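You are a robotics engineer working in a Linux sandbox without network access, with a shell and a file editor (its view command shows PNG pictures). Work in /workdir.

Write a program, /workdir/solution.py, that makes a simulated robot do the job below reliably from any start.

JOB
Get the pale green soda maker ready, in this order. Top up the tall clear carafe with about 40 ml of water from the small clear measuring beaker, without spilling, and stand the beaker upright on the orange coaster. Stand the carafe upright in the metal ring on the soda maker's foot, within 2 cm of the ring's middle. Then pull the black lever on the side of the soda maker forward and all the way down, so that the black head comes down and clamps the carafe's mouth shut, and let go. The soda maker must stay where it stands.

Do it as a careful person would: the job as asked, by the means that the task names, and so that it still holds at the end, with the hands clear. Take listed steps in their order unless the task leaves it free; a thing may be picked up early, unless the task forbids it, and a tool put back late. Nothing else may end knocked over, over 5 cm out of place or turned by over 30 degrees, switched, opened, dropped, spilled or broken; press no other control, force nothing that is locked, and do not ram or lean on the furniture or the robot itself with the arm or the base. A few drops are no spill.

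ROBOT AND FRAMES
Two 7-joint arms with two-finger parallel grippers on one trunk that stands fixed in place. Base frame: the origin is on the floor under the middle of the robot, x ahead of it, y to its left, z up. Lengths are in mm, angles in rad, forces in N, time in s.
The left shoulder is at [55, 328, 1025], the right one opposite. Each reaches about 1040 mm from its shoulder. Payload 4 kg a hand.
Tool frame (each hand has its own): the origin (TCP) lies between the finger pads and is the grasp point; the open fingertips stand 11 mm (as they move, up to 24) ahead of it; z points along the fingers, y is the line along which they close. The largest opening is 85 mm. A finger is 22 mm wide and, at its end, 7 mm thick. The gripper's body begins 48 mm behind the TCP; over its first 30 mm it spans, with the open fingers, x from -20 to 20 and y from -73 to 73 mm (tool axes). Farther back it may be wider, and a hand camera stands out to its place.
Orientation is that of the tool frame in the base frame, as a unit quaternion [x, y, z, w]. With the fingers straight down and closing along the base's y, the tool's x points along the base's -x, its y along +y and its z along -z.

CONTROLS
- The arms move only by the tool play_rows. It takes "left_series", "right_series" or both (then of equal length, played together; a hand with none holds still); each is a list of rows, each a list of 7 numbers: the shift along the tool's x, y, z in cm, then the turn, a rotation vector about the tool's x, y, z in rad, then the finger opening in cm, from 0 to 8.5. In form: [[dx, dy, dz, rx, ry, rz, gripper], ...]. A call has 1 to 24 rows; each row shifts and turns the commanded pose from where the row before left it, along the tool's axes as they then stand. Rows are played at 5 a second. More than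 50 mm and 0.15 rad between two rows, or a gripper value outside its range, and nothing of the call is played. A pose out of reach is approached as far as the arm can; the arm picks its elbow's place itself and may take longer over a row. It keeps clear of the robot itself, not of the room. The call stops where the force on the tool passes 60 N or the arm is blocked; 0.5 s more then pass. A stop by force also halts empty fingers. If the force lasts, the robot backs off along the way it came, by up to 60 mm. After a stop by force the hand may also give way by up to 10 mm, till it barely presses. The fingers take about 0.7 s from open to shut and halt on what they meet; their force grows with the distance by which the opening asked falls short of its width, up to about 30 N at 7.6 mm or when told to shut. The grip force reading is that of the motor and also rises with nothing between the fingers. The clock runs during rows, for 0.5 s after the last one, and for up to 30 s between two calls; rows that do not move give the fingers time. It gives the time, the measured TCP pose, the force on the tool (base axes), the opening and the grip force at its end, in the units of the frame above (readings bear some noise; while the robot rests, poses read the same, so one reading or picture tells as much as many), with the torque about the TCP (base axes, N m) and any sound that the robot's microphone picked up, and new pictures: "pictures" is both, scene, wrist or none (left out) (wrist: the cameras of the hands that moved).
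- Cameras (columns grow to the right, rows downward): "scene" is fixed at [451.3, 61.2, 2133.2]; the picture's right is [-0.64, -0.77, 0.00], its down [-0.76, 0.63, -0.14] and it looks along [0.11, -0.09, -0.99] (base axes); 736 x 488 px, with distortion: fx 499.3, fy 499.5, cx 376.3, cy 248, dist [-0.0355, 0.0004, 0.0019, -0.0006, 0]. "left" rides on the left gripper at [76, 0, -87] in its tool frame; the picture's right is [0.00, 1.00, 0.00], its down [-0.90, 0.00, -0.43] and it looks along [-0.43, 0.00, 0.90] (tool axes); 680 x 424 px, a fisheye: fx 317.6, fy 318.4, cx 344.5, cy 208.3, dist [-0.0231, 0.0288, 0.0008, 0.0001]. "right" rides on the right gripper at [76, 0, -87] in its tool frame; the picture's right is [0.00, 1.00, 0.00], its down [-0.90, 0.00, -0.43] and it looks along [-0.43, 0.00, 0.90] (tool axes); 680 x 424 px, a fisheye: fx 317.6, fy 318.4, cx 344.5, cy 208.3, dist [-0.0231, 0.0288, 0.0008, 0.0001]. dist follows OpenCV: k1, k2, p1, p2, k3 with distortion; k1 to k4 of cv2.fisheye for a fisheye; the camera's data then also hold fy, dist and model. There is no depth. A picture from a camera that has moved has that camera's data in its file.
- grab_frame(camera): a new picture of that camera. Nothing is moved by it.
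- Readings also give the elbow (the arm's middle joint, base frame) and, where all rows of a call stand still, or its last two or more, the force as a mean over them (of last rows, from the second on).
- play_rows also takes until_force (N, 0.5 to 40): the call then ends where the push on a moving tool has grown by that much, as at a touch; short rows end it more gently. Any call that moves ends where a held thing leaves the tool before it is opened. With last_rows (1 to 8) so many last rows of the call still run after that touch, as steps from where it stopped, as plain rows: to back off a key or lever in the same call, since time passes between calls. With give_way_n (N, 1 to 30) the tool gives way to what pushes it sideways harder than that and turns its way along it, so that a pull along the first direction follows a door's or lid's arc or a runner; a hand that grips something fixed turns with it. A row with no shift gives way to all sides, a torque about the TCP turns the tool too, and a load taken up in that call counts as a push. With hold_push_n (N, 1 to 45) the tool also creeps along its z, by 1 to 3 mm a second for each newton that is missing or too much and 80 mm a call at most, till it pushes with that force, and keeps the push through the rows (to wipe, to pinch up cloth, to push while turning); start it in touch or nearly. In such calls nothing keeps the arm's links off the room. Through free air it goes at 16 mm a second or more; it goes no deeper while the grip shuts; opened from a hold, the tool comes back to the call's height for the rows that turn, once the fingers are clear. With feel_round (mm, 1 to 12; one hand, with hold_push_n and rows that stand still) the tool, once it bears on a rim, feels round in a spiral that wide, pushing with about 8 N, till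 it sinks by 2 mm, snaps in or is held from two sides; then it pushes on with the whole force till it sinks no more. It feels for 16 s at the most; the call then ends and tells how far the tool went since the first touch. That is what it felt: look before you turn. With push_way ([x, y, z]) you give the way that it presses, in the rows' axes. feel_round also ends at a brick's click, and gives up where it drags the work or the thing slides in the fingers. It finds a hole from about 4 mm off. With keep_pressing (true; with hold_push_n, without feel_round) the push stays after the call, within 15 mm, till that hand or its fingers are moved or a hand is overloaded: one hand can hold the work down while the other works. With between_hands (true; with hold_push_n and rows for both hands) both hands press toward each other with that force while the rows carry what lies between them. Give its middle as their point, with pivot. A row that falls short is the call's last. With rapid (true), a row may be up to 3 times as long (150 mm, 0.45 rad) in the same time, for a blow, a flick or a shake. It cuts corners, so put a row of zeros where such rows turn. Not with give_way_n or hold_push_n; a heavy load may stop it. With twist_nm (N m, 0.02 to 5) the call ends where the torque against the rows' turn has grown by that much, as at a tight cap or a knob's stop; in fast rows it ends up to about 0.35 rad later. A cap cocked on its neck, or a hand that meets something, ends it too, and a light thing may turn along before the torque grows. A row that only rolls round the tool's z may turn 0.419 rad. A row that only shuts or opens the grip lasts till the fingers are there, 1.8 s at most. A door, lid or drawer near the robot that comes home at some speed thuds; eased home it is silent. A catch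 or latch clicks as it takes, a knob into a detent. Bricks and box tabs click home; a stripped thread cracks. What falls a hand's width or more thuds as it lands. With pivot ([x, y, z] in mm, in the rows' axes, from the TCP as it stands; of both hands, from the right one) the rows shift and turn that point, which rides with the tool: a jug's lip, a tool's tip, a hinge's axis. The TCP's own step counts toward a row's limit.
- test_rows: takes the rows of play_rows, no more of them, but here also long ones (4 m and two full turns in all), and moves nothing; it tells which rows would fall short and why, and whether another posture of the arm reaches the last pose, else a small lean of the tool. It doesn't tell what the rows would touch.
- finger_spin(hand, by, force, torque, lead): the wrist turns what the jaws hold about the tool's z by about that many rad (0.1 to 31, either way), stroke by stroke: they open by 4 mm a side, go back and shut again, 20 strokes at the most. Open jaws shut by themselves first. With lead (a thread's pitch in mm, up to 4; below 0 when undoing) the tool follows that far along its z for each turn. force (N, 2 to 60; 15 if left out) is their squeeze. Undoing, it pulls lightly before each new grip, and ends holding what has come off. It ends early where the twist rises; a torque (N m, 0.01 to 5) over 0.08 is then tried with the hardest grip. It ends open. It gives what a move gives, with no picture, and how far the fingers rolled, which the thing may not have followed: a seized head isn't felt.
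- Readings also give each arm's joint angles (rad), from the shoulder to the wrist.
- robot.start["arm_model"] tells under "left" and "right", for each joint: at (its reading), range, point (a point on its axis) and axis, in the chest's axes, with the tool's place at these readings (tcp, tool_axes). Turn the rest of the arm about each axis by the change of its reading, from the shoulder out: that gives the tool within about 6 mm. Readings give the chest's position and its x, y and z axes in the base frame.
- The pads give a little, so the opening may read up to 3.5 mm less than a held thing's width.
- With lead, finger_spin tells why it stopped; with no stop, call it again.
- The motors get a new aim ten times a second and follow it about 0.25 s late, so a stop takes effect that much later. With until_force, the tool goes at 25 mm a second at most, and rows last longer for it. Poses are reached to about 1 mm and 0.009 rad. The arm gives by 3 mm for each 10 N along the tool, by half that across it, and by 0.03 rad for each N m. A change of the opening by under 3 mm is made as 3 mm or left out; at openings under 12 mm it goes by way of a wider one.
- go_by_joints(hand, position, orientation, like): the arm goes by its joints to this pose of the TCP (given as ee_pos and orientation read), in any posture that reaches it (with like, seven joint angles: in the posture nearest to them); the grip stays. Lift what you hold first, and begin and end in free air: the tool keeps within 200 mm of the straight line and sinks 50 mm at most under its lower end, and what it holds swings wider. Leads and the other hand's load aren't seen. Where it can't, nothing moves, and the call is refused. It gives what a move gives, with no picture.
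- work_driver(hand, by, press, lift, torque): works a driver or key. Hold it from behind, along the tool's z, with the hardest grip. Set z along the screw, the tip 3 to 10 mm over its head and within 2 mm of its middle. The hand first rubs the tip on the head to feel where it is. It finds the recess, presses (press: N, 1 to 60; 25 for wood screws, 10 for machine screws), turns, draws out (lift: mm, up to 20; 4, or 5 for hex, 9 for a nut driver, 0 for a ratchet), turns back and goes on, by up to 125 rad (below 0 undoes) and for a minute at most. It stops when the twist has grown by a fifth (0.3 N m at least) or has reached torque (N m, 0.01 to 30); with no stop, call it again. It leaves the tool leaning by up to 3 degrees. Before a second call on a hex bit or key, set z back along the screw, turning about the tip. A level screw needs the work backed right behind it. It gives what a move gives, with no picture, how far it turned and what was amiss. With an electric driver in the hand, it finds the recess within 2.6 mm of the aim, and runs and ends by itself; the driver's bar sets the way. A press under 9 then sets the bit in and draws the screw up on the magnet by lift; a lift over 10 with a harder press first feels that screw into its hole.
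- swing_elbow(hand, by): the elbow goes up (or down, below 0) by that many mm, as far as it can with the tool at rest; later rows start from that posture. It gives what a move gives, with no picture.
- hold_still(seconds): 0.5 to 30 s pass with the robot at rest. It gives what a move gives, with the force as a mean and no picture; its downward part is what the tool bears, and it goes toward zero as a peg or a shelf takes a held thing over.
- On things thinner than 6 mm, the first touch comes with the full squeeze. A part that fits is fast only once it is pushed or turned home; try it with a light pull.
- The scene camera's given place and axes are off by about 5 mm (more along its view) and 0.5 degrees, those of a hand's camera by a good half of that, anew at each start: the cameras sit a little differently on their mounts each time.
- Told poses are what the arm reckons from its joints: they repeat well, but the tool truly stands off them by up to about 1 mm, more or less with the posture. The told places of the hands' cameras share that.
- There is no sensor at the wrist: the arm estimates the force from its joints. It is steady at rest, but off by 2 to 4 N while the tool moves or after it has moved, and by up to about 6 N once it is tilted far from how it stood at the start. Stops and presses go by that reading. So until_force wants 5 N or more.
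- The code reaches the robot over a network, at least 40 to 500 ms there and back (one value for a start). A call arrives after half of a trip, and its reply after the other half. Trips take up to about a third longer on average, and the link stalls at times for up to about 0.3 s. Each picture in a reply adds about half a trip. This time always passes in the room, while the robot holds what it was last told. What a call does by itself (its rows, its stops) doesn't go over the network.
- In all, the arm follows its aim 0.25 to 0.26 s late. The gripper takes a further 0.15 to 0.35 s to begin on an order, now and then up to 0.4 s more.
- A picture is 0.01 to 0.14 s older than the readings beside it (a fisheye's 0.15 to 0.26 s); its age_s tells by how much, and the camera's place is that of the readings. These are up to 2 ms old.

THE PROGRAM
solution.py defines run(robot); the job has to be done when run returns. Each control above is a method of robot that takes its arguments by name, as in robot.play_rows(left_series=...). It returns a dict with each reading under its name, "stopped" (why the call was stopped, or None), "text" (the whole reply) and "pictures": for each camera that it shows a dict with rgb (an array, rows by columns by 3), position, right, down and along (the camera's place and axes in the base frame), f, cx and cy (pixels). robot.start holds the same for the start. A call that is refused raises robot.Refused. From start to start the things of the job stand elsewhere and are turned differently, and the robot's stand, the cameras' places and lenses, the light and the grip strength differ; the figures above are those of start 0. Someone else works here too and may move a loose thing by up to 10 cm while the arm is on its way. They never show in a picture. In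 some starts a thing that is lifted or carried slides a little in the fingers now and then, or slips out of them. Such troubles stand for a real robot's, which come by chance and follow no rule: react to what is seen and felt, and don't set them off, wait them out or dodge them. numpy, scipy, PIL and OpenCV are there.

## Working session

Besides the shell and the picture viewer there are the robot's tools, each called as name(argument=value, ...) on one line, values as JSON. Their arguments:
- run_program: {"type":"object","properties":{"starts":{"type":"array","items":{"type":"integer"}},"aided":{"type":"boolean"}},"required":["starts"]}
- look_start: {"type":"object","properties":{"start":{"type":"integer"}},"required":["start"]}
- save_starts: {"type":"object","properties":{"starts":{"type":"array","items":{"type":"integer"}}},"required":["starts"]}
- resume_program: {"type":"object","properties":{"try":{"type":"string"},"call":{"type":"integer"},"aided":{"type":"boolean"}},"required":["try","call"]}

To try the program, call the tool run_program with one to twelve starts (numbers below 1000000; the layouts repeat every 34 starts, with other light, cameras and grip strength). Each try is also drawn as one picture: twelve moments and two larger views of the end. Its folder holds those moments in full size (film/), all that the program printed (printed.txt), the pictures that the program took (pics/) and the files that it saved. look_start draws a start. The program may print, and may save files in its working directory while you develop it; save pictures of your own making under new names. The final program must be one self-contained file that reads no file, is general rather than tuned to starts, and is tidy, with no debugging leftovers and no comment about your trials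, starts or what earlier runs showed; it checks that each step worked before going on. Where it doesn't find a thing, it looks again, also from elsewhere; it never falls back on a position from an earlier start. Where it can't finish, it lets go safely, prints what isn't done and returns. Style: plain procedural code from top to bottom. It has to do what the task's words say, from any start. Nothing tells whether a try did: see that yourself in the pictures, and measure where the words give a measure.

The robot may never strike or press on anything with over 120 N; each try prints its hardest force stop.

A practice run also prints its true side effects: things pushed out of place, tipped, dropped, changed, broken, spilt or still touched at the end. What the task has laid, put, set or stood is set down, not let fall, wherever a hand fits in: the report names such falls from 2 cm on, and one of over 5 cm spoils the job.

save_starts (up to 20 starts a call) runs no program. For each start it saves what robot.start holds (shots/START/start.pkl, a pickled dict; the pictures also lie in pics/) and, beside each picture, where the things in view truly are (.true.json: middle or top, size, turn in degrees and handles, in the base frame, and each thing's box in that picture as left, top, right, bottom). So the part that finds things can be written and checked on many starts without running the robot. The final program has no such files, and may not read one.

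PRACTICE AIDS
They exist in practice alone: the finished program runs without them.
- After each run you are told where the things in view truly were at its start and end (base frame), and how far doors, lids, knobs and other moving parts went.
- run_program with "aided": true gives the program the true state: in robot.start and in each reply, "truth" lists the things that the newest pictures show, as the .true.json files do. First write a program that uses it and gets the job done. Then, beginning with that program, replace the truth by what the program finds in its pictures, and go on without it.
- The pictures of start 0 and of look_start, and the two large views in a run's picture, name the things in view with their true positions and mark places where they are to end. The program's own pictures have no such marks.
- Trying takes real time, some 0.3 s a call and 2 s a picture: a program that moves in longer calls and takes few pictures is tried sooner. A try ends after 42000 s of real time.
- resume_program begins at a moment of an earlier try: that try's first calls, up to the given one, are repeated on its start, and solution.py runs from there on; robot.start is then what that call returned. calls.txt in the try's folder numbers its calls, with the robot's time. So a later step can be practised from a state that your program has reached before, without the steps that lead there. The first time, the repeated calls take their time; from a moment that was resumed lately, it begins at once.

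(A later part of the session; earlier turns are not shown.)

run_program(starts=[0,3,4,7,12,14,16,18,23,24], aided=true)

```text
start 0: the program ran to its end; ended at 277 s after 133 calls; force stops 0; side effects: none; picture: runs/010_start0/film.png
truly, at the start (base frame, mm): small measuring beaker middle [492.0, 169.0, 945.0], turned -48.0 degrees; soda carafe middle [469.0, 42.0, 1007.0], turned -118.0 degrees; cork coaster middle [816.0, 136.0, 913.0], turned -27.0 degrees; soda maker stand top [705.0, -60.0, 926.0], turned -90.0 degrees; soda maker clamp lever middle [720.0, -114.0, 1268.0], turned to 0.1 degrees (shut 0.0, open 85.0); strawberry middle [500.0, -388.0, 929.0], turned -154.0 degrees; strawberry middle [531.0, -347.0, 929.0], turned 86.0 degrees; blue berry dish middle [530.0, -370.0, 921.0], turned 90.0 degrees; strawberry middle [554.0, -380.0, 930.0], turned -29.0 degrees; yellow pasta dish middle [565.0, 320.0, 936.0], turned 90.0 degrees; white milk pitcher middle [520.0, -150.0, 972.0], turned -90.0 degrees; pasta die ring middle [639.0, 320.0, 1035.0], turned to 60.0 degrees (shut 0.0, open 60.0); pasta maker start button middle [651.0, 275.0, 1123.0], slid to -0.0 (shut 0.0, open 3.0); blender speed dial middle [667.0, -370.0, 995.0], turned to 0.0 degrees (shut 0.0, open 120.0); blender jug middle [760.0, -395.0, 1163.0], turned -90.0 degrees; blender lid middle [760.0, -370.0, 1272.0], turned -90.0 degrees
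truly, at the end (base frame, mm): small measuring beaker middle [828.0, 137.0, 951.0], turned -172.0 degrees; soda carafe middle [706.0, -58.0, 1023.0], turned -127.0 degrees; cork coaster middle [816.0, 136.0, 913.0], turned -27.0 degrees; soda maker clamp lever middle [684.0, -114.0, 1235.0], turned to 84.7 degrees (shut 0.0, open 85.0); soda maker head middle [705.0, -60.0, 1130.0], slid to 51.9 (shut 0.0, open 53.0); soda maker gas button middle [730.0, -60.0, 1274.0], slid to -0.0 (shut 0.0, open 8.0); white milk pitcher middle [520.0, -150.0, 972.0], turned -90.0 degrees; soda maker middle [750.0, -60.0, 1086.0], turned -90.0 degrees; pasta maker start button middle [651.0, 275.0, 1123.0], slid to -0.0 (shut 0.0, open 3.0); blender lid middle [760.0, -370.0, 1272.0], turned -90.0 degrees; blender jug middle [760.0, -395.0, 1163.0], turned -90.0 degrees; pasta die ring middle [639.0, 320.0, 1035.0], turned to 60.0 degrees (shut 0.0, open 60.0); blender speed dial middle [667.0, -370.0, 995.0], turned to 0.0 degrees (shut 0.0, open 120.0); strawberry middle [531.0, -347.0, 929.0], turned 86.0 degrees; pasta maker lid middle [807.0, 320.0, 1183.0], turned to -0.0 degrees (shut 0.0, open 98.0); strawberry middle [554.0, -380.0, 930.0], turned -29.0 degrees
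truly, parts that move: soda maker clamp lever turns from 0 (shut) to 85 (open) degrees: 0.1 at the start, 0.1 to 84.9 on the way, 84.7 at the end; pasta die ring turns from 0 (shut) to 60 (open) degrees: 60 at the start, 60 to 60 on the way, 60 at the end; pasta maker start button slides from 0 (shut) to 3 (open) mm: -0 at the start, -0 to -0 on the way, -0 at the end; blender speed dial turns from 0 (shut) to 120 (open) degrees: 0 at the start, 0 to 0 on the way, 0 at the end; soda maker head slides from 0 (shut) to 53 (open) mm: 0.2 at the start, 0.2 to 51.9 on the way, 51.9 at the end; soda maker gas button slides from 0 (shut) to 8 (open) mm: -0 at the start, -0 to -0 on the way, -0 at the end; pasta maker lid turns from 0 (shut) to 98 (open) degrees: -0 at the start, -0 to -0 on the way, -0 at the end; cutlery top drawer slides from 0 (shut) to 445 (open) mm: 0 at the start, 0 to 0 on the way, 0 at the end

start 3: the program ran to its end; ended at 272 s after 132 calls; force stops 0; side effects: none; picture: runs/010_start3/film.png
truly, at the start (base frame, mm): small measuring beaker middle [646.0, 57.0, 945.0], turned -148.0 degrees; soda carafe middle [563.0, -71.0, 1007.0], turned 96.0 degrees; cork coaster middle [823.0, 49.0, 913.0], turned 131.0 degrees; soda maker stand top [755.0, -110.0, 926.0], turned -90.0 degrees; soda maker clamp lever middle [770.0, -164.0, 1268.0], turned to 0.1 degrees (shut 0.0, open 85.0); white milk pitcher middle [570.0, -200.0, 972.0], turned -90.0 degrees; strawberry middle [550.0, -438.0, 929.0], turned -154.0 degrees; strawberry middle [581.0, -397.0, 929.0], turned 86.0 degrees; blue berry dish middle [580.0, -420.0, 921.0], turned 90.0 degrees; yellow pasta dish middle [615.0, 270.0, 936.0], turned 90.0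 degrees; strawberry middle [604.0, -430.0, 930.0], turned -29.0 degrees; pasta die ring middle [689.0, 270.0, 1035.0], turned to 60.0 degrees (shut 0.0, open 60.0); pasta maker start button middle [701.0, 225.0, 1123.0], slid to -0.0 (shut 0.0, open 3.0); blender speed dial middle [717.0, -420.0, 995.0], turned to 0.0 degrees (shut 0.0, open 120.0); flour crock middle [610.0, 610.0, 965.0], turned -90.0 degrees; soda maker head middle [755.0, -110.0, 1182.0], slid to 0.2 (shut 0.0, open 53.0)
truly, at the end (base frame, mm): small measuring beaker middle [837.0, 49.0, 951.0], turned 180.0 degrees; soda carafe middle [754.0, -112.0, 1023.0], turned 98.0 degrees; cork coaster middle [823.0, 49.0, 913.0], turned 131.0 degrees; soda maker clamp lever middle [734.0, -164.0, 1235.0], turned to 84.9 degrees (shut 0.0, open 85.0); soda maker head middle [755.0, -110.0, 1130.0], slid to 51.9 (shut 0.0, open 53.0); soda maker gas button middle [780.0, -110.0, 1274.0], slid to -0.0 (shut 0.0, open 8.0); white milk pitcher middle [570.0, -200.0, 972.0], turned -90.0 degrees; soda maker middle [800.0, -110.0, 1086.0], turned -90.0 degrees; pasta maker start button middle [701.0, 225.0, 1123.0], slid to -0.0 (shut 0.0, open 3.0); blender lid middle [810.0, -420.0, 1272.0], turned -90.0 degrees; blender jug middle [810.0, -445.0, 1163.0], turned -90.0 degrees; pasta die ring middle [689.0, 270.0, 1035.0], turned to 60.0 degrees (shut 0.0, open 60.0); blender speed dial middle [717.0, -420.0, 995.0], turned to 0.0 degrees (shut 0.0, open 120.0); blender drive middle [810.0, -420.0, 1056.0], turned to 0.0 degrees (shut 0.0, open 180.0); pasta maker lid middle [857.0, 270.0, 1183.0], turned to -0.0 degrees (shut 0.0, open 98.0); blue berry dish middle [580.0, -420.0, 921.0], turned 90.0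 degrees
truly, parts that move: soda maker clamp lever turns from 0 (shut) to 85 (open) degrees: 0.1 at the start, 0.1 to 84.9 on the way, 84.9 at the end; pasta die ring turns from 0 (shut) to 60 (open) degrees: 60 at the start, 60 to 60 on the way, 60 at the end; pasta maker start button slides from 0 (shut) to 3 (open) mm: -0 at the start, -0 to -0 on the way, -0 at the end; blender speed dial turns from 0 (shut) to 120 (open) degrees: 0 at the start, 0 to 0 on the way, 0 at the end; soda maker head slides from 0 (shut) to 53 (open) mm: 0.2 at the start, 0.2 to 51.9 on the way, 51.9 at the end; soda maker gas button slides from 0 (shut) to 8 (open) mm: -0 at the start, -0 to -0 on the way, -0 at the end; pasta maker lid turns from 0 (shut) to 98 (open) degrees: -0 at the start, -0 to -0 on the way, -0 at the end; cutlery top drawer slides from 0 (shut) to 445 (open) mm: 0 at the start, 0 to 0 on the way, 0 at the end

start 4: the program ran to its end; ended at 285 s after 131 calls; force stops 0; side effects: none; picture: runs/010_start4/film.png
truly, at the start (base frame, mm): small measuring beaker middle [640.0, 170.0, 945.0], turned 180.0 degrees; soda carafe middle [571.0, 57.0, 1007.0], turned -121.0 degrees; cork coaster middle [881.0, 130.0, 913.0], turned 147.0 degrees; soda maker stand top [805.0, -60.0, 926.0], turned -90.0 degrees; soda maker clamp lever middle [820.0, -114.0, 1268.0], turned to 0.1 degrees (shut 0.0, open 85.0); strawberry middle [600.0, -388.0, 929.0], turned -154.0 degrees; strawberry middle [631.0, -347.0, 929.0], turned 86.0 degrees; blue berry dish middle [630.0, -370.0, 921.0], turned 90.0 degrees; white milk pitcher middle [620.0, -150.0, 972.0], turned -90.0 degrees; strawberry middle [654.0, -380.0, 930.0], turned -29.0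 degrees; yellow pasta dish middle [665.0, 320.0, 936.0], turned 90.0 degrees; pasta die ring middle [739.0, 320.0, 1035.0], turned to 60.0 degrees (shut 0.0, open 60.0); pasta maker start button middle [751.0, 275.0, 1123.0], slid to -0.0 (shut 0.0, open 3.0); blender speed dial middle [767.0, -370.0, 995.0], turned to 0.0 degrees (shut 0.0, open 120.0)
truly, at the end (base frame, mm): small measuring beaker middle [888.0, 130.0, 951.0], turned 180.0 degrees; soda carafe middle [806.0, -62.0, 1023.0], turned -118.0 degrees; cork coaster middle [881.0, 130.0, 913.0], turned 147.0 degrees; soda maker clamp lever middle [784.0, -114.0, 1235.0], turned to 84.6 degrees (shut 0.0, open 85.0); soda maker head middle [805.0, -60.0, 1130.0], slid to 51.9 (shut 0.0, open 53.0); soda maker gas button middle [830.0, -60.0, 1274.0], slid to -0.0 (shut 0.0, open 8.0); white milk pitcher middle [620.0, -150.0, 972.0], turned -90.0 degrees; soda maker middle [850.0, -60.0, 1086.0], turned -90.0 degrees; pasta maker start button middle [751.0, 275.0, 1123.0], slid to -0.0 (shut 0.0, open 3.0); blender lid middle [860.0, -370.0, 1272.0], turned -90.0 degrees; blender jug middle [860.0, -395.0, 1163.0], turned -90.0 degrees; pasta die ring middle [739.0, 320.0, 1035.0], turned to 60.0 degrees (shut 0.0, open 60.0); blender speed dial middle [767.0, -370.0, 995.0], turned to 0.0 degrees (shut 0.0, open 120.0); pasta maker lid middle [907.0, 320.0, 1183.0], turned to -0.0 degrees (shut 0.0, open 98.0); blue berry dish middle [630.0, -370.0, 921.0], turned 90.0 degrees; pasta maker tub middle [910.0, 320.0, 1117.0], turned -90.0 degrees
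truly, parts that move: soda maker clamp lever turns from 0 (shut) to 85 (open) degrees: 0.1 at the start, 0.1 to 84.8 on the way, 84.6 at the end; pasta die ring turns from 0 (shut) to 60 (open) degrees: 60 at the start, 60 to 60 on the way, 60 at the end; pasta maker start button slides from 0 (shut) to 3 (open) mm: -0 at the start, -0 to -0 on the way, -0 at the end; blender speed dial turns from 0 (shut) to 120 (open) degrees: 0 at the start, 0 to 0 on the way, 0 at the end; soda maker head slides from 0 (shut) to 53 (open) mm: 0.2 at the start, 0.2 to 51.9 on the way, 51.9 at the end; soda maker gas button slides from 0 (shut) to 8 (open) mm: -0 at the start, -0 to -0 on the way, -0 at the end; pasta maker lid turns from 0 (shut) to 98 (open) degrees: -0 at the start, -0 to -0 on the way, -0 at the end; cutlery top drawer slides from 0 (shut) to 445 (open) mm: 0 at the start, 0 to 0 on the way, 0 at the end

start 7: the program ran to its end; ended at 128 s after 46 calls; force stops 0; side effects: egg measure is still touched; picture: runs/010_start7/film.png
truly, at the start (base frame, mm): small measuring beaker middle [592.0, 231.0, 945.0], turned 14.0 degrees; soda carafe middle [555.0, 118.0, 1007.0], turned 159.0 degrees; cork coaster middle [830.0, 149.0, 913.0], turned -119.0 degrees; soda maker stand top [755.0, -10.0, 926.0], turned -90.0 degrees; soda maker clamp lever middle [770.0, -64.0, 1268.0], turned to 0.1 degrees (shut 0.0, open 85.0); strawberry middle [550.0, -338.0, 929.0], turned -154.0 degrees; strawberry middle [581.0, -297.0, 929.0], turned 86.0 degrees; blue berry dish middle [580.0, -320.0, 921.0], turned 90.0 degrees; strawberry middle [604.0, -330.0, 930.0], turned -29.0 degrees; yellow pasta dish middle [615.0, 370.0, 936.0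], turned 90.0 degrees; pasta maker start button middle [701.0, 325.0, 1123.0], slid to -0.0 (shut 0.0, open 3.0); pasta die ring middle [689.0, 370.0, 1035.0], turned to 60.0 degrees (shut 0.0, open 60.0); white milk pitcher middle [570.0, -100.0, 972.0], turned -90.0 degrees; blender speed dial middle [717.0, -320.0, 995.0], turned to 0.0 degrees (shut 0.0, open 120.0); blender jug middle [810.0, -345.0, 1163.0], turned -90.0 degrees
truly, at the end (base frame, mm): small measuring beaker middle [612.0, 87.0, 1171.0], turned 160.0 degrees; soda carafe middle [555.0, 118.0, 1007.0], turned 159.0 degrees; cork coaster middle [830.0, 149.0, 913.0], turned -119.0 degrees; soda maker stand top [755.0, -10.0, 926.0], turned -90.0 degrees; soda maker clamp lever middle [770.0, -64.0, 1268.0], turned to 0.1 degrees (shut 0.0, open 85.0); soda maker head middle [755.0, -10.0, 1182.0], slid to 0.2 (shut 0.0, open 53.0); soda maker gas button middle [780.0, -10.0, 1274.0], slid to -0.0 (shut 0.0, open 8.0); pasta maker start button middle [701.0, 325.0, 1123.0], slid to -0.0 (shut 0.0, open 3.0); soda maker middle [800.0, -10.0, 1086.0], turned -90.0 degrees; white milk pitcher middle [570.0, -100.0, 972.0], turned -90.0 degrees; pasta die ring middle [689.0, 370.0, 1035.0], turned to 60.0 degrees (shut 0.0, open 60.0); yellow pasta dish middle [615.0, 370.0, 936.0], turned 90.0 degrees; pasta maker lid middle [857.0, 370.0, 1183.0], turned to -0.0 degrees (shut 0.0, open 98.0); pasta maker middle [830.0, 370.0, 1040.0], turned -90.0 degrees; pasta maker tub middle [860.0, 370.0, 1117.0], turned -90.0 degrees; blue berry dish middle [580.0, -320.0, 921.0], turned 90.0 degrees
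truly, parts that move: soda maker clamp lever turns from 0 (shut) to 85 (open) degrees: 0.1 at the start, 0.1 to 0.1 on the way, 0.1 at the end; pasta maker start button slides from 0 (shut) to 3 (open) mm: -0 at the start, -0 to -0 on the way, -0 at the end; pasta die ring turns from 0 (shut) to 60 (open) degrees: 60 at the start, 60 to 60 on the way, 60 at the end; blender speed dial turns from 0 (shut) to 120 (open) degrees: 0 at the start, 0 to 0 on the way, 0 at the end; soda maker head slides from 0 (shut) to 53 (open) mm: 0.2 at the start, 0.2 to 0.2 on the way, 0.2 at the end; soda maker gas button slides from 0 (shut) to 8 (open) mm: -0 at the start, -0 to -0 on the way, -0 at the end; pasta maker lid turns from 0 (shut) to 98 (open) degrees: -0 at the start, -0 to -0 on the way, -0 at the end; cutlery top drawer slides from 0 (shut) to 445 (open) mm: 0 at the start, 0 to 0 on the way, 0 at the end
Not done: it found no way there; nothing moved

start 12: the program ran to its end; ended at 162 s after 65 calls; force stops 0; side effects: egg measure is still touched; picture: runs/010_start12/film.png
truly, at the start (base frame, mm): small measuring beaker middle [585.0, -33.0, 945.0], turned 174.0 degrees; soda carafe middle [533.0, 88.0, 1007.0], turned -45.0 degrees; cork coaster middle [758.0, 91.0, 913.0], turned 29.0 degrees; soda maker stand top [755.0, -60.0, 926.0], turned -90.0 degrees; soda maker clamp lever middle [770.0, -114.0, 1268.0], turned to 0.1 degrees (shut 0.0, open 85.0); strawberry middle [550.0, -388.0, 929.0], turned -154.0 degrees; strawberry middle [581.0, -347.0, 929.0], turned 86.0 degrees; blue berry dish middle [580.0, -370.0, 921.0], turned 90.0 degrees; strawberry middle [604.0, -380.0, 930.0], turned -29.0 degrees; white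 milk pitcher middle [570.0, -150.0, 972.0], turned -90.0 degrees; yellow pasta dish middle [615.0, 320.0, 936.0], turned 90.0 degrees; pasta die ring middle [689.0, 320.0, 1035.0], turned to 60.0 degrees (shut 0.0, open 60.0); pasta maker start button middle [701.0, 275.0, 1123.0], slid to -0.0 (shut 0.0, open 3.0); blender speed dial middle [717.0, -370.0, 995.0], turned to 0.0 degrees (shut 0.0, open 120.0); flour crock middle [610.0, 660.0, 965.0], turned -90.0 degrees; blender jug middle [810.0, -395.0, 1163.0], turned -90.0 degrees
truly, at the end (base frame, mm): small measuring beaker middle [574.0, -69.0, 944.0], turned 111.0 degrees; soda carafe middle [533.0, 88.0, 1007.0], turned -45.0 degrees; cork coaster middle [758.0, 91.0, 913.0], turned 29.0 degrees; soda maker stand top [755.0, -60.0, 926.0], turned -90.0 degrees; soda maker clamp lever middle [770.0, -114.0, 1268.0], turned to 0.1 degrees (shut 0.0, open 85.0); white milk pitcher middle [569.0, -151.0, 973.0], turned -89.0 degrees; soda maker head middle [755.0, -60.0, 1182.0], slid to 0.2 (shut 0.0, open 53.0); soda maker middle [800.0, -60.0, 1086.0], turned -90.0 degrees; strawberry middle [581.0, -347.0, 929.0], turned 86.0 degrees; blue berry dish middle [580.0, -370.0, 921.0], turned 90.0 degrees; soda maker gas button middle [780.0, -60.0, 1274.0], slid to -0.0 (shut 0.0, open 8.0); strawberry middle [604.0, -380.0, 930.0], turned -29.0 degrees; strawberry middle [550.0, -388.0, 929.0], turned -154.0 degrees; blender speed dial middle [717.0, -370.0, 995.0], turned to 0.0 degrees (shut 0.0, open 120.0); food tub top drawer middle [721.0, -240.0, 746.0], slid to 0.0 (shut 0.0, open 445.0); pasta maker start button middle [701.0, 275.0, 1123.0], slid to -0.0 (shut 0.0, open 3.0)
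truly, parts that move: soda maker clamp lever turns from 0 (shut) to 85 (open) degrees: 0.1 at the start, 0.1 to 0.1 on the way, 0.1 at the end; pasta die ring turns from 0 (shut) to 60 (open) degrees: 60 at the start, 60 to 60 on the way, 60 at the end; pasta maker start button slides from 0 (shut) to 3 (open) mm: -0 at the start, -0 to -0 on the way, -0 at the end; blender speed dial turns from 0 (shut) to 120 (open) degrees: 0 at the start, 0 to 0 on the way, 0 at the end; soda maker head slides from 0 (shut) to 53 (open) mm: 0.2 at the start, 0.2 to 0.2 on the way, 0.2 at the end; soda maker gas button slides from 0 (shut) to 8 (open) mm: -0 at the start, -0 to -0 on the way, -0 at the end; pasta maker lid turns from 0 (shut) to 98 (open) degrees: -0 at the start, -0 to -0 on the way, -0 at the end; food tub top drawer slides from 0 (shut) to 445 (open) mm: 0 at the start, 0 to 0 on the way, 0 at the end
Not done: the beaker slipped out of the fingers

start 14: the program ran to its end; ended at 245 s after 132 calls; force stops 0; side effects: none; picture: runs/010_start14/film.png
truly, at the start (base frame, mm): small measuring beaker middle [590.0, 170.0, 945.0], turned 180.0 degrees; soda carafe middle [543.0, 78.0, 1007.0], turned -153.0 degrees; cork coaster middle [732.0, 120.0, 913.0], turned -19.0 degrees; soda maker stand top [755.0, -60.0, 926.0], turned -90.0 degrees; soda maker clamp lever middle [770.0, -114.0, 1268.0], turned to 0.1 degrees (shut 0.0, open 85.0); strawberry middle [550.0, -388.0, 929.0], turned -154.0 degrees; strawberry middle [581.0, -347.0, 929.0], turned 86.0 degrees; blue berry dish middle [580.0, -370.0, 921.0], turned 90.0 degrees; strawberry middle [604.0, -380.0, 930.0], turned -29.0 degrees; white milk pitcher middle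 [570.0, -150.0, 972.0], turned -90.0 degrees; yellow pasta dish middle [615.0, 320.0, 936.0], turned 90.0 degrees; pasta die ring middle [689.0, 320.0, 1035.0], turned to 60.0 degrees (shut 0.0, open 60.0); pasta maker start button middle [701.0, 275.0, 1123.0], slid to -0.0 (shut 0.0, open 3.0); blender speed dial middle [717.0, -370.0, 995.0], turned to 0.0 degrees (shut 0.0, open 120.0); flour crock middle [610.0, 660.0, 965.0], turned -90.0 degrees; blender jug middle [810.0, -395.0, 1163.0], turned -90.0 degrees
truly, at the end (base frame, mm): small measuring beaker middle [741.0, 110.0, 951.0], turned 150.0 degrees; soda carafe middle [756.0, -59.0, 1023.0], turned -161.0 degrees; cork coaster middle [732.0, 120.0, 913.0], turned -19.0 degrees; soda maker clamp lever middle [734.0, -115.0, 1235.0], turned to 85.0 degrees (shut 0.0, open 85.0); soda maker head middle [755.0, -61.0, 1130.0], slid to 51.9 (shut 0.0, open 53.0); soda maker gas button middle [780.0, -61.0, 1274.0], slid to -0.0 (shut 0.0, open 8.0); white milk pitcher middle [570.0, -150.0, 972.0], turned -90.0 degrees; soda maker middle [800.0, -61.0, 1086.0], turned -90.0 degrees; pasta maker start button middle [701.0, 275.0, 1123.0], slid to -0.0 (shut 0.0, open 3.0); blender lid middle [810.0, -370.0, 1272.0], turned -90.0 degrees; blender jug middle [810.0, -395.0, 1163.0], turned -90.0 degrees; pasta die ring middle [689.0, 320.0, 1035.0], turned to 60.0 degrees (shut 0.0, open 60.0); blender speed dial middle [717.0, -370.0, 995.0], turned to 0.0 degrees (shut 0.0, open 120.0); pasta maker lid middle [857.0, 320.0, 1183.0], turned to -0.0 degrees (shut 0.0, open 98.0); blue berry dish middle [580.0, -370.0, 921.0], turned 90.0 degrees; pasta maker tub middle [860.0, 320.0, 1117.0], turned -90.0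 degrees
truly, parts that move: soda maker clamp lever turns from 0 (shut) to 85 (open) degrees: 0.1 at the start, 0.1 to 85 on the way, 85 at the end; pasta die ring turns from 0 (shut) to 60 (open) degrees: 60 at the start, 60 to 60 on the way, 60 at the end; pasta maker start button slides from 0 (shut) to 3 (open) mm: -0 at the start, -0 to -0 on the way, -0 at the end; blender speed dial turns from 0 (shut) to 120 (open) degrees: 0 at the start, 0 to 0 on the way, 0 at the end; soda maker head slides from 0 (shut) to 53 (open) mm: 0.2 at the start, 0.2 to 51.9 on the way, 51.9 at the end; soda maker gas button slides from 0 (shut) to 8 (open) mm: -0 at the start, -0 to -0 on the way, -0 at the end; pasta maker lid turns from 0 (shut) to 98 (open) degrees: -0 at the start, -0 to -0 on the way, -0 at the end; cutlery top drawer slides from 0 (shut) to 445 (open) mm: 0 at the start, 0 to 0 on the way, 0 at the end

start 16: the program ran to its end; ended at 272 s after 153 calls; force stops 0; side effects: none; picture: runs/010_start16/film.png
truly, at the start (base frame, mm): small measuring beaker middle [640.0, 170.0, 945.0], turned 180.0 degrees; soda carafe middle [626.0, 80.0, 1007.0], turned -8.0 degrees; cork coaster middle [828.0, 112.0, 913.0], turned 63.0 degrees; soda maker clamp lever middle [820.0, -114.0, 1268.0], turned to 0.1 degrees (shut 0.0, open 85.0); strawberry middle [600.0, -388.0, 929.0], turned -154.0 degrees; strawberry middle [631.0, -347.0, 929.0], turned 86.0 degrees; blue berry dish middle [630.0, -370.0, 921.0], turned 90.0 degrees; white milk pitcher middle [620.0, -150.0, 972.0], turned -90.0 degrees; strawberry middle [654.0, -380.0, 930.0], turned -29.0 degrees; yellow pasta dish middle [665.0, 320.0, 936.0], turned 90.0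 degrees; pasta die ring middle [739.0, 320.0, 1035.0], turned to 60.0 degrees (shut 0.0, open 60.0); pasta maker start button middle [751.0, 275.0, 1123.0], slid to -0.0 (shut 0.0, open 3.0); blender speed dial middle [767.0, -370.0, 995.0], turned to 0.0 degrees (shut 0.0, open 120.0)
truly, at the end (base frame, mm): small measuring beaker middle [841.0, 112.0, 951.0], turned -180.0 degrees; soda carafe middle [805.0, -62.0, 1023.0], turned -4.0 degrees; cork coaster middle [828.0, 112.0, 913.0], turned 63.0 degrees; soda maker clamp lever middle [784.0, -114.0, 1235.0], turned to 84.9 degrees (shut 0.0, open 85.0); soda maker head middle [805.0, -60.0, 1130.0], slid to 51.9 (shut 0.0, open 53.0); soda maker gas button middle [830.0, -60.0, 1274.0], slid to -0.0 (shut 0.0, open 8.0); white milk pitcher middle [620.0, -150.0, 972.0], turned -90.0 degrees; soda maker middle [850.0, -60.0, 1086.0], turned -90.0 degrees; blender lid middle [860.0, -370.0, 1272.0], turned -90.0 degrees; blender jug middle [860.0, -395.0, 1163.0], turned -90.0 degrees; pasta die ring middle [739.0, 320.0, 1035.0], turned to 60.0 degrees (shut 0.0, open 60.0); blender speed dial middle [767.0, -370.0, 995.0], turned to 0.0 degrees (shut 0.0, open 120.0); blender drive middle [860.0, -370.0, 1056.0], turned to 0.0 degrees (shut 0.0, open 180.0); pasta maker lid middle [907.0, 320.0, 1183.0], turned to -0.0 degrees (shut 0.0, open 98.0); pasta maker tub middle [910.0, 320.0, 1117.0], turned -90.0 degrees; blue berry dish middle [630.0, -370.0, 921.0], turned 90.0 degrees
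truly, parts that move: soda maker clamp lever turns from 0 (shut) to 85 (open) degrees: 0.1 at the start, 0.1 to 85 on the way, 84.9 at the end; pasta die ring turns from 0 (shut) to 60 (open) degrees: 60 at the start, 60 to 60 on the way, 60 at the end; pasta maker start button slides from 0 (shut) to 3 (open) mm: -0 at the start, -0 to -0 on the way, -0 at the end; blender speed dial turns from 0 (shut) to 120 (open) degrees: 0 at the start, 0 to 0 on the way, 0 at the end; soda maker head slides from 0 (shut) to 53 (open) mm: 0.2 at the start, 0.2 to 51.9 on the way, 51.9 at the end; soda maker gas button slides from 0 (shut) to 8 (open) mm: -0 at the start, -0 to -0 on the way, -0 at the end; pasta maker lid turns from 0 (shut) to 98 (open) degrees: -0 at the start, -0 to -0 on the way, -0 at the end; cutlery top drawer slides from 0 (shut) to 445 (open) mm: 0 at the start, 0 to 0 on the way, 0 at the end

start 18: the program ran to its end; ended at 193 s after 85 calls; force stops 0; side effects: soda carafe was let fall 3 cm into its place; picture: runs/010_start18/film.png
truly, at the start (base frame, mm): small measuring beaker middle [540.0, 220.0, 945.0], turned 180.0 degrees; soda carafe middle [500.0, 110.0, 1007.0], turned -157.0 degrees; cork coaster middle [722.0, 179.0, 913.0], turned 103.0 degrees; soda maker stand top [705.0, -10.0, 926.0], turned -90.0 degrees; soda maker clamp lever middle [720.0, -64.0, 1268.0], turned to 0.1 degrees (shut 0.0, open 85.0); strawberry middle [500.0, -338.0, 929.0], turned -154.0 degrees; strawberry middle [531.0, -297.0, 929.0], turned 86.0 degrees; blue berry dish middle [530.0, -320.0, 921.0], turned 90.0 degrees; strawberry middle [554.0, -330.0, 930.0], turned -29.0 degrees; yellow pasta dish middle [565.0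, 370.0, 936.0], turned 90.0 degrees; pasta maker start button middle [651.0, 325.0, 1123.0], slid to -0.0 (shut 0.0, open 3.0); pasta die ring middle [639.0, 370.0, 1035.0], turned to 60.0 degrees (shut 0.0, open 60.0); white milk pitcher middle [520.0, -100.0, 972.0], turned -90.0 degrees; blender speed dial middle [667.0, -320.0, 995.0], turned to 0.0 degrees (shut 0.0, open 120.0); blender jug middle [760.0, -345.0, 1163.0], turned -90.0 degrees; blender lid middle [760.0, -320.0, 1272.0], turned -90.0 degrees
truly, at the end (base frame, mm): small measuring beaker middle [710.0, 175.0, 951.0], turned 12.0 degrees; soda carafe middle [523.0, 99.0, 1007.0], turned -154.0 degrees; cork coaster middle [722.0, 179.0, 913.0], turned 103.0 degrees; soda maker stand top [705.0, -10.0, 926.0], turned -90.0 degrees; soda maker clamp lever middle [720.0, -64.0, 1268.0], turned to 0.1 degrees (shut 0.0, open 85.0); soda maker head middle [705.0, -10.0, 1182.0], slid to 0.2 (shut 0.0, open 53.0); soda maker gas button middle [730.0, -10.0, 1274.0], slid to -0.0 (shut 0.0, open 8.0); pasta maker start button middle [651.0, 325.0, 1123.0], slid to -0.0 (shut 0.0, open 3.0); soda maker middle [750.0, -10.0, 1086.0], turned -90.0 degrees; white milk pitcher middle [520.0, -100.0, 972.0], turned -90.0 degrees; pasta die ring middle [639.0, 370.0, 1035.0], turned to 60.0 degrees (shut 0.0, open 60.0); strawberry middle [531.0, -297.0, 929.0], turned 86.0 degrees; yellow pasta dish middle [565.0, 370.0, 936.0], turned 90.0 degrees; blue berry dish middle [530.0, -320.0, 921.0], turned 90.0 degrees; strawberry middle [554.0, -330.0, 930.0], turned -29.0 degrees; pasta maker middle [780.0, 370.0, 1040.0], turned -90.0 degrees
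truly, parts that move: soda maker clamp lever turns from 0 (shut) to 85 (open) degrees: 0.1 at the start, 0.1 to 0.1 on the way, 0.1 at the end; pasta maker start button slides from 0 (shut) to 3 (open) mm: -0 at the start, -0 to -0 on the way, -0 at the end; pasta die ring turns from 0 (shut) to 60 (open) degrees: 60 at the start, 60 to 60 on the way, 60 at the end; blender speed dial turns from 0 (shut) to 120 (open) degrees: 0 at the start, 0 to 0 on the way, 0 at the end; soda maker head slides from 0 (shut) to 53 (open) mm: 0.2 at the start, 0.2 to 0.2 on the way, 0.2 at the end; soda maker gas button slides from 0 (shut) to 8 (open) mm: -0 at the start, -0 to -0 on the way, -0 at the end; pasta maker lid turns from 0 (shut) to 98 (open) degrees: -0 at the start, -0 to -0 on the way, -0 at the end; cutlery top drawer slides from 0 (shut) to 445 (open) mm: 0 at the start, 0 to 0 on the way, 0 at the end
Not done: the carafe slipped out of the fingers

start 23: the program ran to its end; ended at 327 s after 136 calls; force stops 0; side effects: none; picture: runs/010_start23/film.png
truly, at the start (base frame, mm): small measuring beaker middle [600.0, 237.0, 945.0], turned -10.0 degrees; soda carafe middle [588.0, 112.0, 1007.0], turned -51.0 degrees; cork coaster middle [911.0, 125.0, 913.0], turned -13.0 degrees; soda maker stand top [805.0, -10.0, 926.0], turned -90.0 degrees; soda maker clamp lever middle [820.0, -64.0, 1268.0], turned to 0.1 degrees (shut 0.0, open 85.0); strawberry middle [600.0, -338.0, 929.0], turned -154.0 degrees; strawberry middle [631.0, -297.0, 929.0], turned 86.0 degrees; blue berry dish middle [630.0, -320.0, 921.0], turned 90.0 degrees; strawberry middle [654.0, -330.0, 930.0], turned -29.0 degrees; yellow pasta dish middle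 [665.0, 370.0, 936.0], turned 90.0 degrees; white milk pitcher middle [620.0, -100.0, 972.0], turned -90.0 degrees; pasta maker start button middle [751.0, 325.0, 1123.0], slid to -0.0 (shut 0.0, open 3.0); pasta die ring middle [739.0, 370.0, 1035.0], turned to 60.0 degrees (shut 0.0, open 60.0); blender speed dial middle [767.0, -320.0, 995.0], turned to 0.0 degrees (shut 0.0, open 120.0)
truly, at the end (base frame, mm): small measuring beaker middle [923.0, 135.0, 951.0], turned -150.0 degrees; soda carafe middle [806.0, -10.0, 1023.0], turned -31.0 degrees; cork coaster middle [911.0, 125.0, 913.0], turned -13.0 degrees; soda maker clamp lever middle [785.0, -65.0, 1235.0], turned to 84.7 degrees (shut 0.0, open 85.0); soda maker head middle [805.0, -11.0, 1130.0], slid to 51.9 (shut 0.0, open 53.0); soda maker gas button middle [830.0, -11.0, 1274.0], slid to -0.0 (shut 0.0, open 8.0); white milk pitcher middle [620.0, -100.0, 972.0], turned -90.0 degrees; soda maker middle [850.0, -11.0, 1086.0], turned -90.0 degrees; pasta maker start button middle [751.0, 325.0, 1123.0], slid to -0.0 (shut 0.0, open 3.0); blender lid middle [860.0, -320.0, 1272.0], turned -90.0 degrees; blender jug middle [860.0, -345.0, 1163.0], turned -90.0 degrees; pasta die ring middle [739.0, 370.0, 1035.0], turned to 60.0 degrees (shut 0.0, open 60.0); blender speed dial middle [767.0, -320.0, 995.0], turned to 0.0 degrees (shut 0.0, open 120.0); pasta maker lid middle [907.0, 370.0, 1183.0], turned to -0.0 degrees (shut 0.0, open 98.0); strawberry middle [654.0, -330.0, 930.0], turned -29.0 degrees; blue berry dish middle [630.0, -320.0, 921.0], turned 90.0 degrees
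truly, parts that move: soda maker clamp lever turns from 0 (shut) to 85 (open) degrees: 0.1 at the start, 0.1 to 84.8 on the way, 84.7 at the end; pasta maker start button slides from 0 (shut) to 3 (open) mm: -0 at the start, -0 to -0 on the way, -0 at the end; pasta die ring turns from 0 (shut) to 60 (open) degrees: 60 at the start, 60 to 60 on the way, 60 at the end; blender speed dial turns from 0 (shut) to 120 (open) degrees: 0 at the start, 0 to 0 on the way, 0 at the end; soda maker head slides from 0 (shut) to 53 (open) mm: 0.2 at the start, 0.2 to 51.9 on the way, 51.9 at the end; soda maker gas button slides from 0 (shut) to 8 (open) mm: -0 at the start, -0 to -0 on the way, -0 at the end; pasta maker lid turns from 0 (shut) to 98 (open) degrees: -0 at the start, -0 to -0 on the way, -0 at the end; cutlery top drawer slides from 0 (shut) to 445 (open) mm: 0 at the start, 0 to 0 on the way, 0 at the end

start 24: the program ran to its end; ended at 92 s after 31 calls; force stops 0; side effects: egg measure is still touched; picture: runs/010_start24/film.png
truly, at the start (base frame, mm): small measuring beaker middle [537.0, 125.0, 945.0], turned -27.0 degrees; soda carafe middle [533.0, 26.0, 1007.0], turned 94.0 degrees; cork coaster middle [856.0, 120.0, 913.0], turned 1.0 degrees; soda maker stand top [705.0, -10.0, 926.0], turned -90.0 degrees; soda maker clamp lever middle [720.0, -64.0, 1268.0], turned to 0.1 degrees (shut 0.0, open 85.0); strawberry middle [500.0, -338.0, 929.0], turned -154.0 degrees; strawberry middle [531.0, -297.0, 929.0], turned 86.0 degrees; blue berry dish middle [530.0, -320.0, 921.0], turned 90.0 degrees; strawberry middle [554.0, -330.0, 930.0], turned -29.0 degrees; yellow pasta dish middle [565.0, 370.0, 936.0],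 turned 90.0 degrees; pasta maker start button middle [651.0, 325.0, 1123.0], slid to -0.0 (shut 0.0, open 3.0); pasta die ring middle [639.0, 370.0, 1035.0], turned to 60.0 degrees (shut 0.0, open 60.0); white milk pitcher middle [520.0, -100.0, 972.0], turned -90.0 degrees; blender speed dial middle [667.0, -320.0, 995.0], turned to 0.0 degrees (shut 0.0, open 120.0); blender jug middle [760.0, -345.0, 1163.0], turned -90.0 degrees; blender lid middle [760.0, -320.0, 1272.0], turned -90.0 degrees
truly, at the end (base frame, mm): small measuring beaker middle [534.0, 122.0, 1159.0], turned -27.0 degrees; soda carafe middle [533.0, 26.0, 1007.0], turned 94.0 degrees; cork coaster middle [856.0, 120.0, 913.0], turned 1.0 degrees; soda maker stand top [705.0, -10.0, 926.0], turned -90.0 degrees; soda maker clamp lever middle [720.0, -64.0, 1268.0], turned to 0.1 degrees (shut 0.0, open 85.0); white milk pitcher middle [520.0, -100.0, 972.0], turned -90.0 degrees; soda maker head middle [705.0, -10.0, 1182.0], slid to 0.2 (shut 0.0, open 53.0); pasta maker start button middle [651.0, 325.0, 1123.0], slid to -0.0 (shut 0.0, open 3.0); soda maker gas button middle [730.0, -10.0, 1274.0], slid to -0.0 (shut 0.0, open 8.0); blue berry dish middle [530.0, -320.0, 921.0], turned 90.0 degrees; soda maker middle [750.0, -10.0, 1086.0], turned -90.0 degrees; pasta die ring middle [639.0, 370.0, 1035.0], turned to 60.0 degrees (shut 0.0, open 60.0); blender speed dial middle [667.0, -320.0, 995.0], turned to 0.0 degrees (shut 0.0, open 120.0); yellow pasta dish middle [565.0, 370.0, 936.0], turned 90.0 degrees; pasta maker lid middle [807.0, 370.0, 1183.0], turned to -0.0 degrees (shut 0.0, open 98.0); pasta maker middle [780.0, 370.0, 1040.0], turned -90.0 degrees
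truly, parts that move: soda maker clamp lever turns from 0 (shut) to 85 (open) degrees: 0.1 at the start, 0.1 to 0.1 on the way, 0.1 at the end; pasta maker start button slides from 0 (shut) to 3 (open) mm: -0 at the start, -0 to -0 on the way, -0 at the end; pasta die ring turns from 0 (shut) to 60 (open) degrees: 60 at the start, 60 to 60 on the way, 60 at the end; blender speed dial turns from 0 (shut) to 120 (open) degrees: 0 at the start, 0 to 0 on the way, 0 at the end; soda maker head slides from 0 (shut) to 53 (open) mm: 0.2 at the start, 0.2 to 0.2 on the way, 0.2 at the end; soda maker gas button slides from 0 (shut) to 8 (open) mm: -0 at the start, -0 to -0 on the way, -0 at the end; pasta maker lid turns from 0 (shut) to 98 (open) degrees: -0 at the start, -0 to -0 on the way, -0 at the end; cutlery top drawer slides from 0 (shut) to 445 (open) mm: 0 at the start, 0 to 0 on the way, 0 at the end
Not done: it found no way there; nothing moved
```

```bash
cd /workdir; ls; ls runs | tail -40; wc -l src/*
```

```text
build.sh
emu.py
fake.py
kin.py
lev.py
mont.py
off.py
pics
rect.py
runs
rv.py
shots
solution.py
src
start0
sv.py
t1.py
t2.py
tab.py
v
003_start1
004_start1
005_start1
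006_start1
007_start1
008_start1
009_start2
009_start5
009_start8
010_start0
010_start12
010_start14
010_start16
010_start18
010_start23
010_start24
010_start3
010_start4
010_start7
   44 src/arm.py
   45 src/base.py
   41 src/dev.py
   25 src/e1.py
   37 src/e2.py
   35 src/e3.py
   34 src/e4.py
  348 src/p1_motion.py
  288 src/p3_steps.py
   43 src/rec.py
   66 src/stub.py
 1006 total
```

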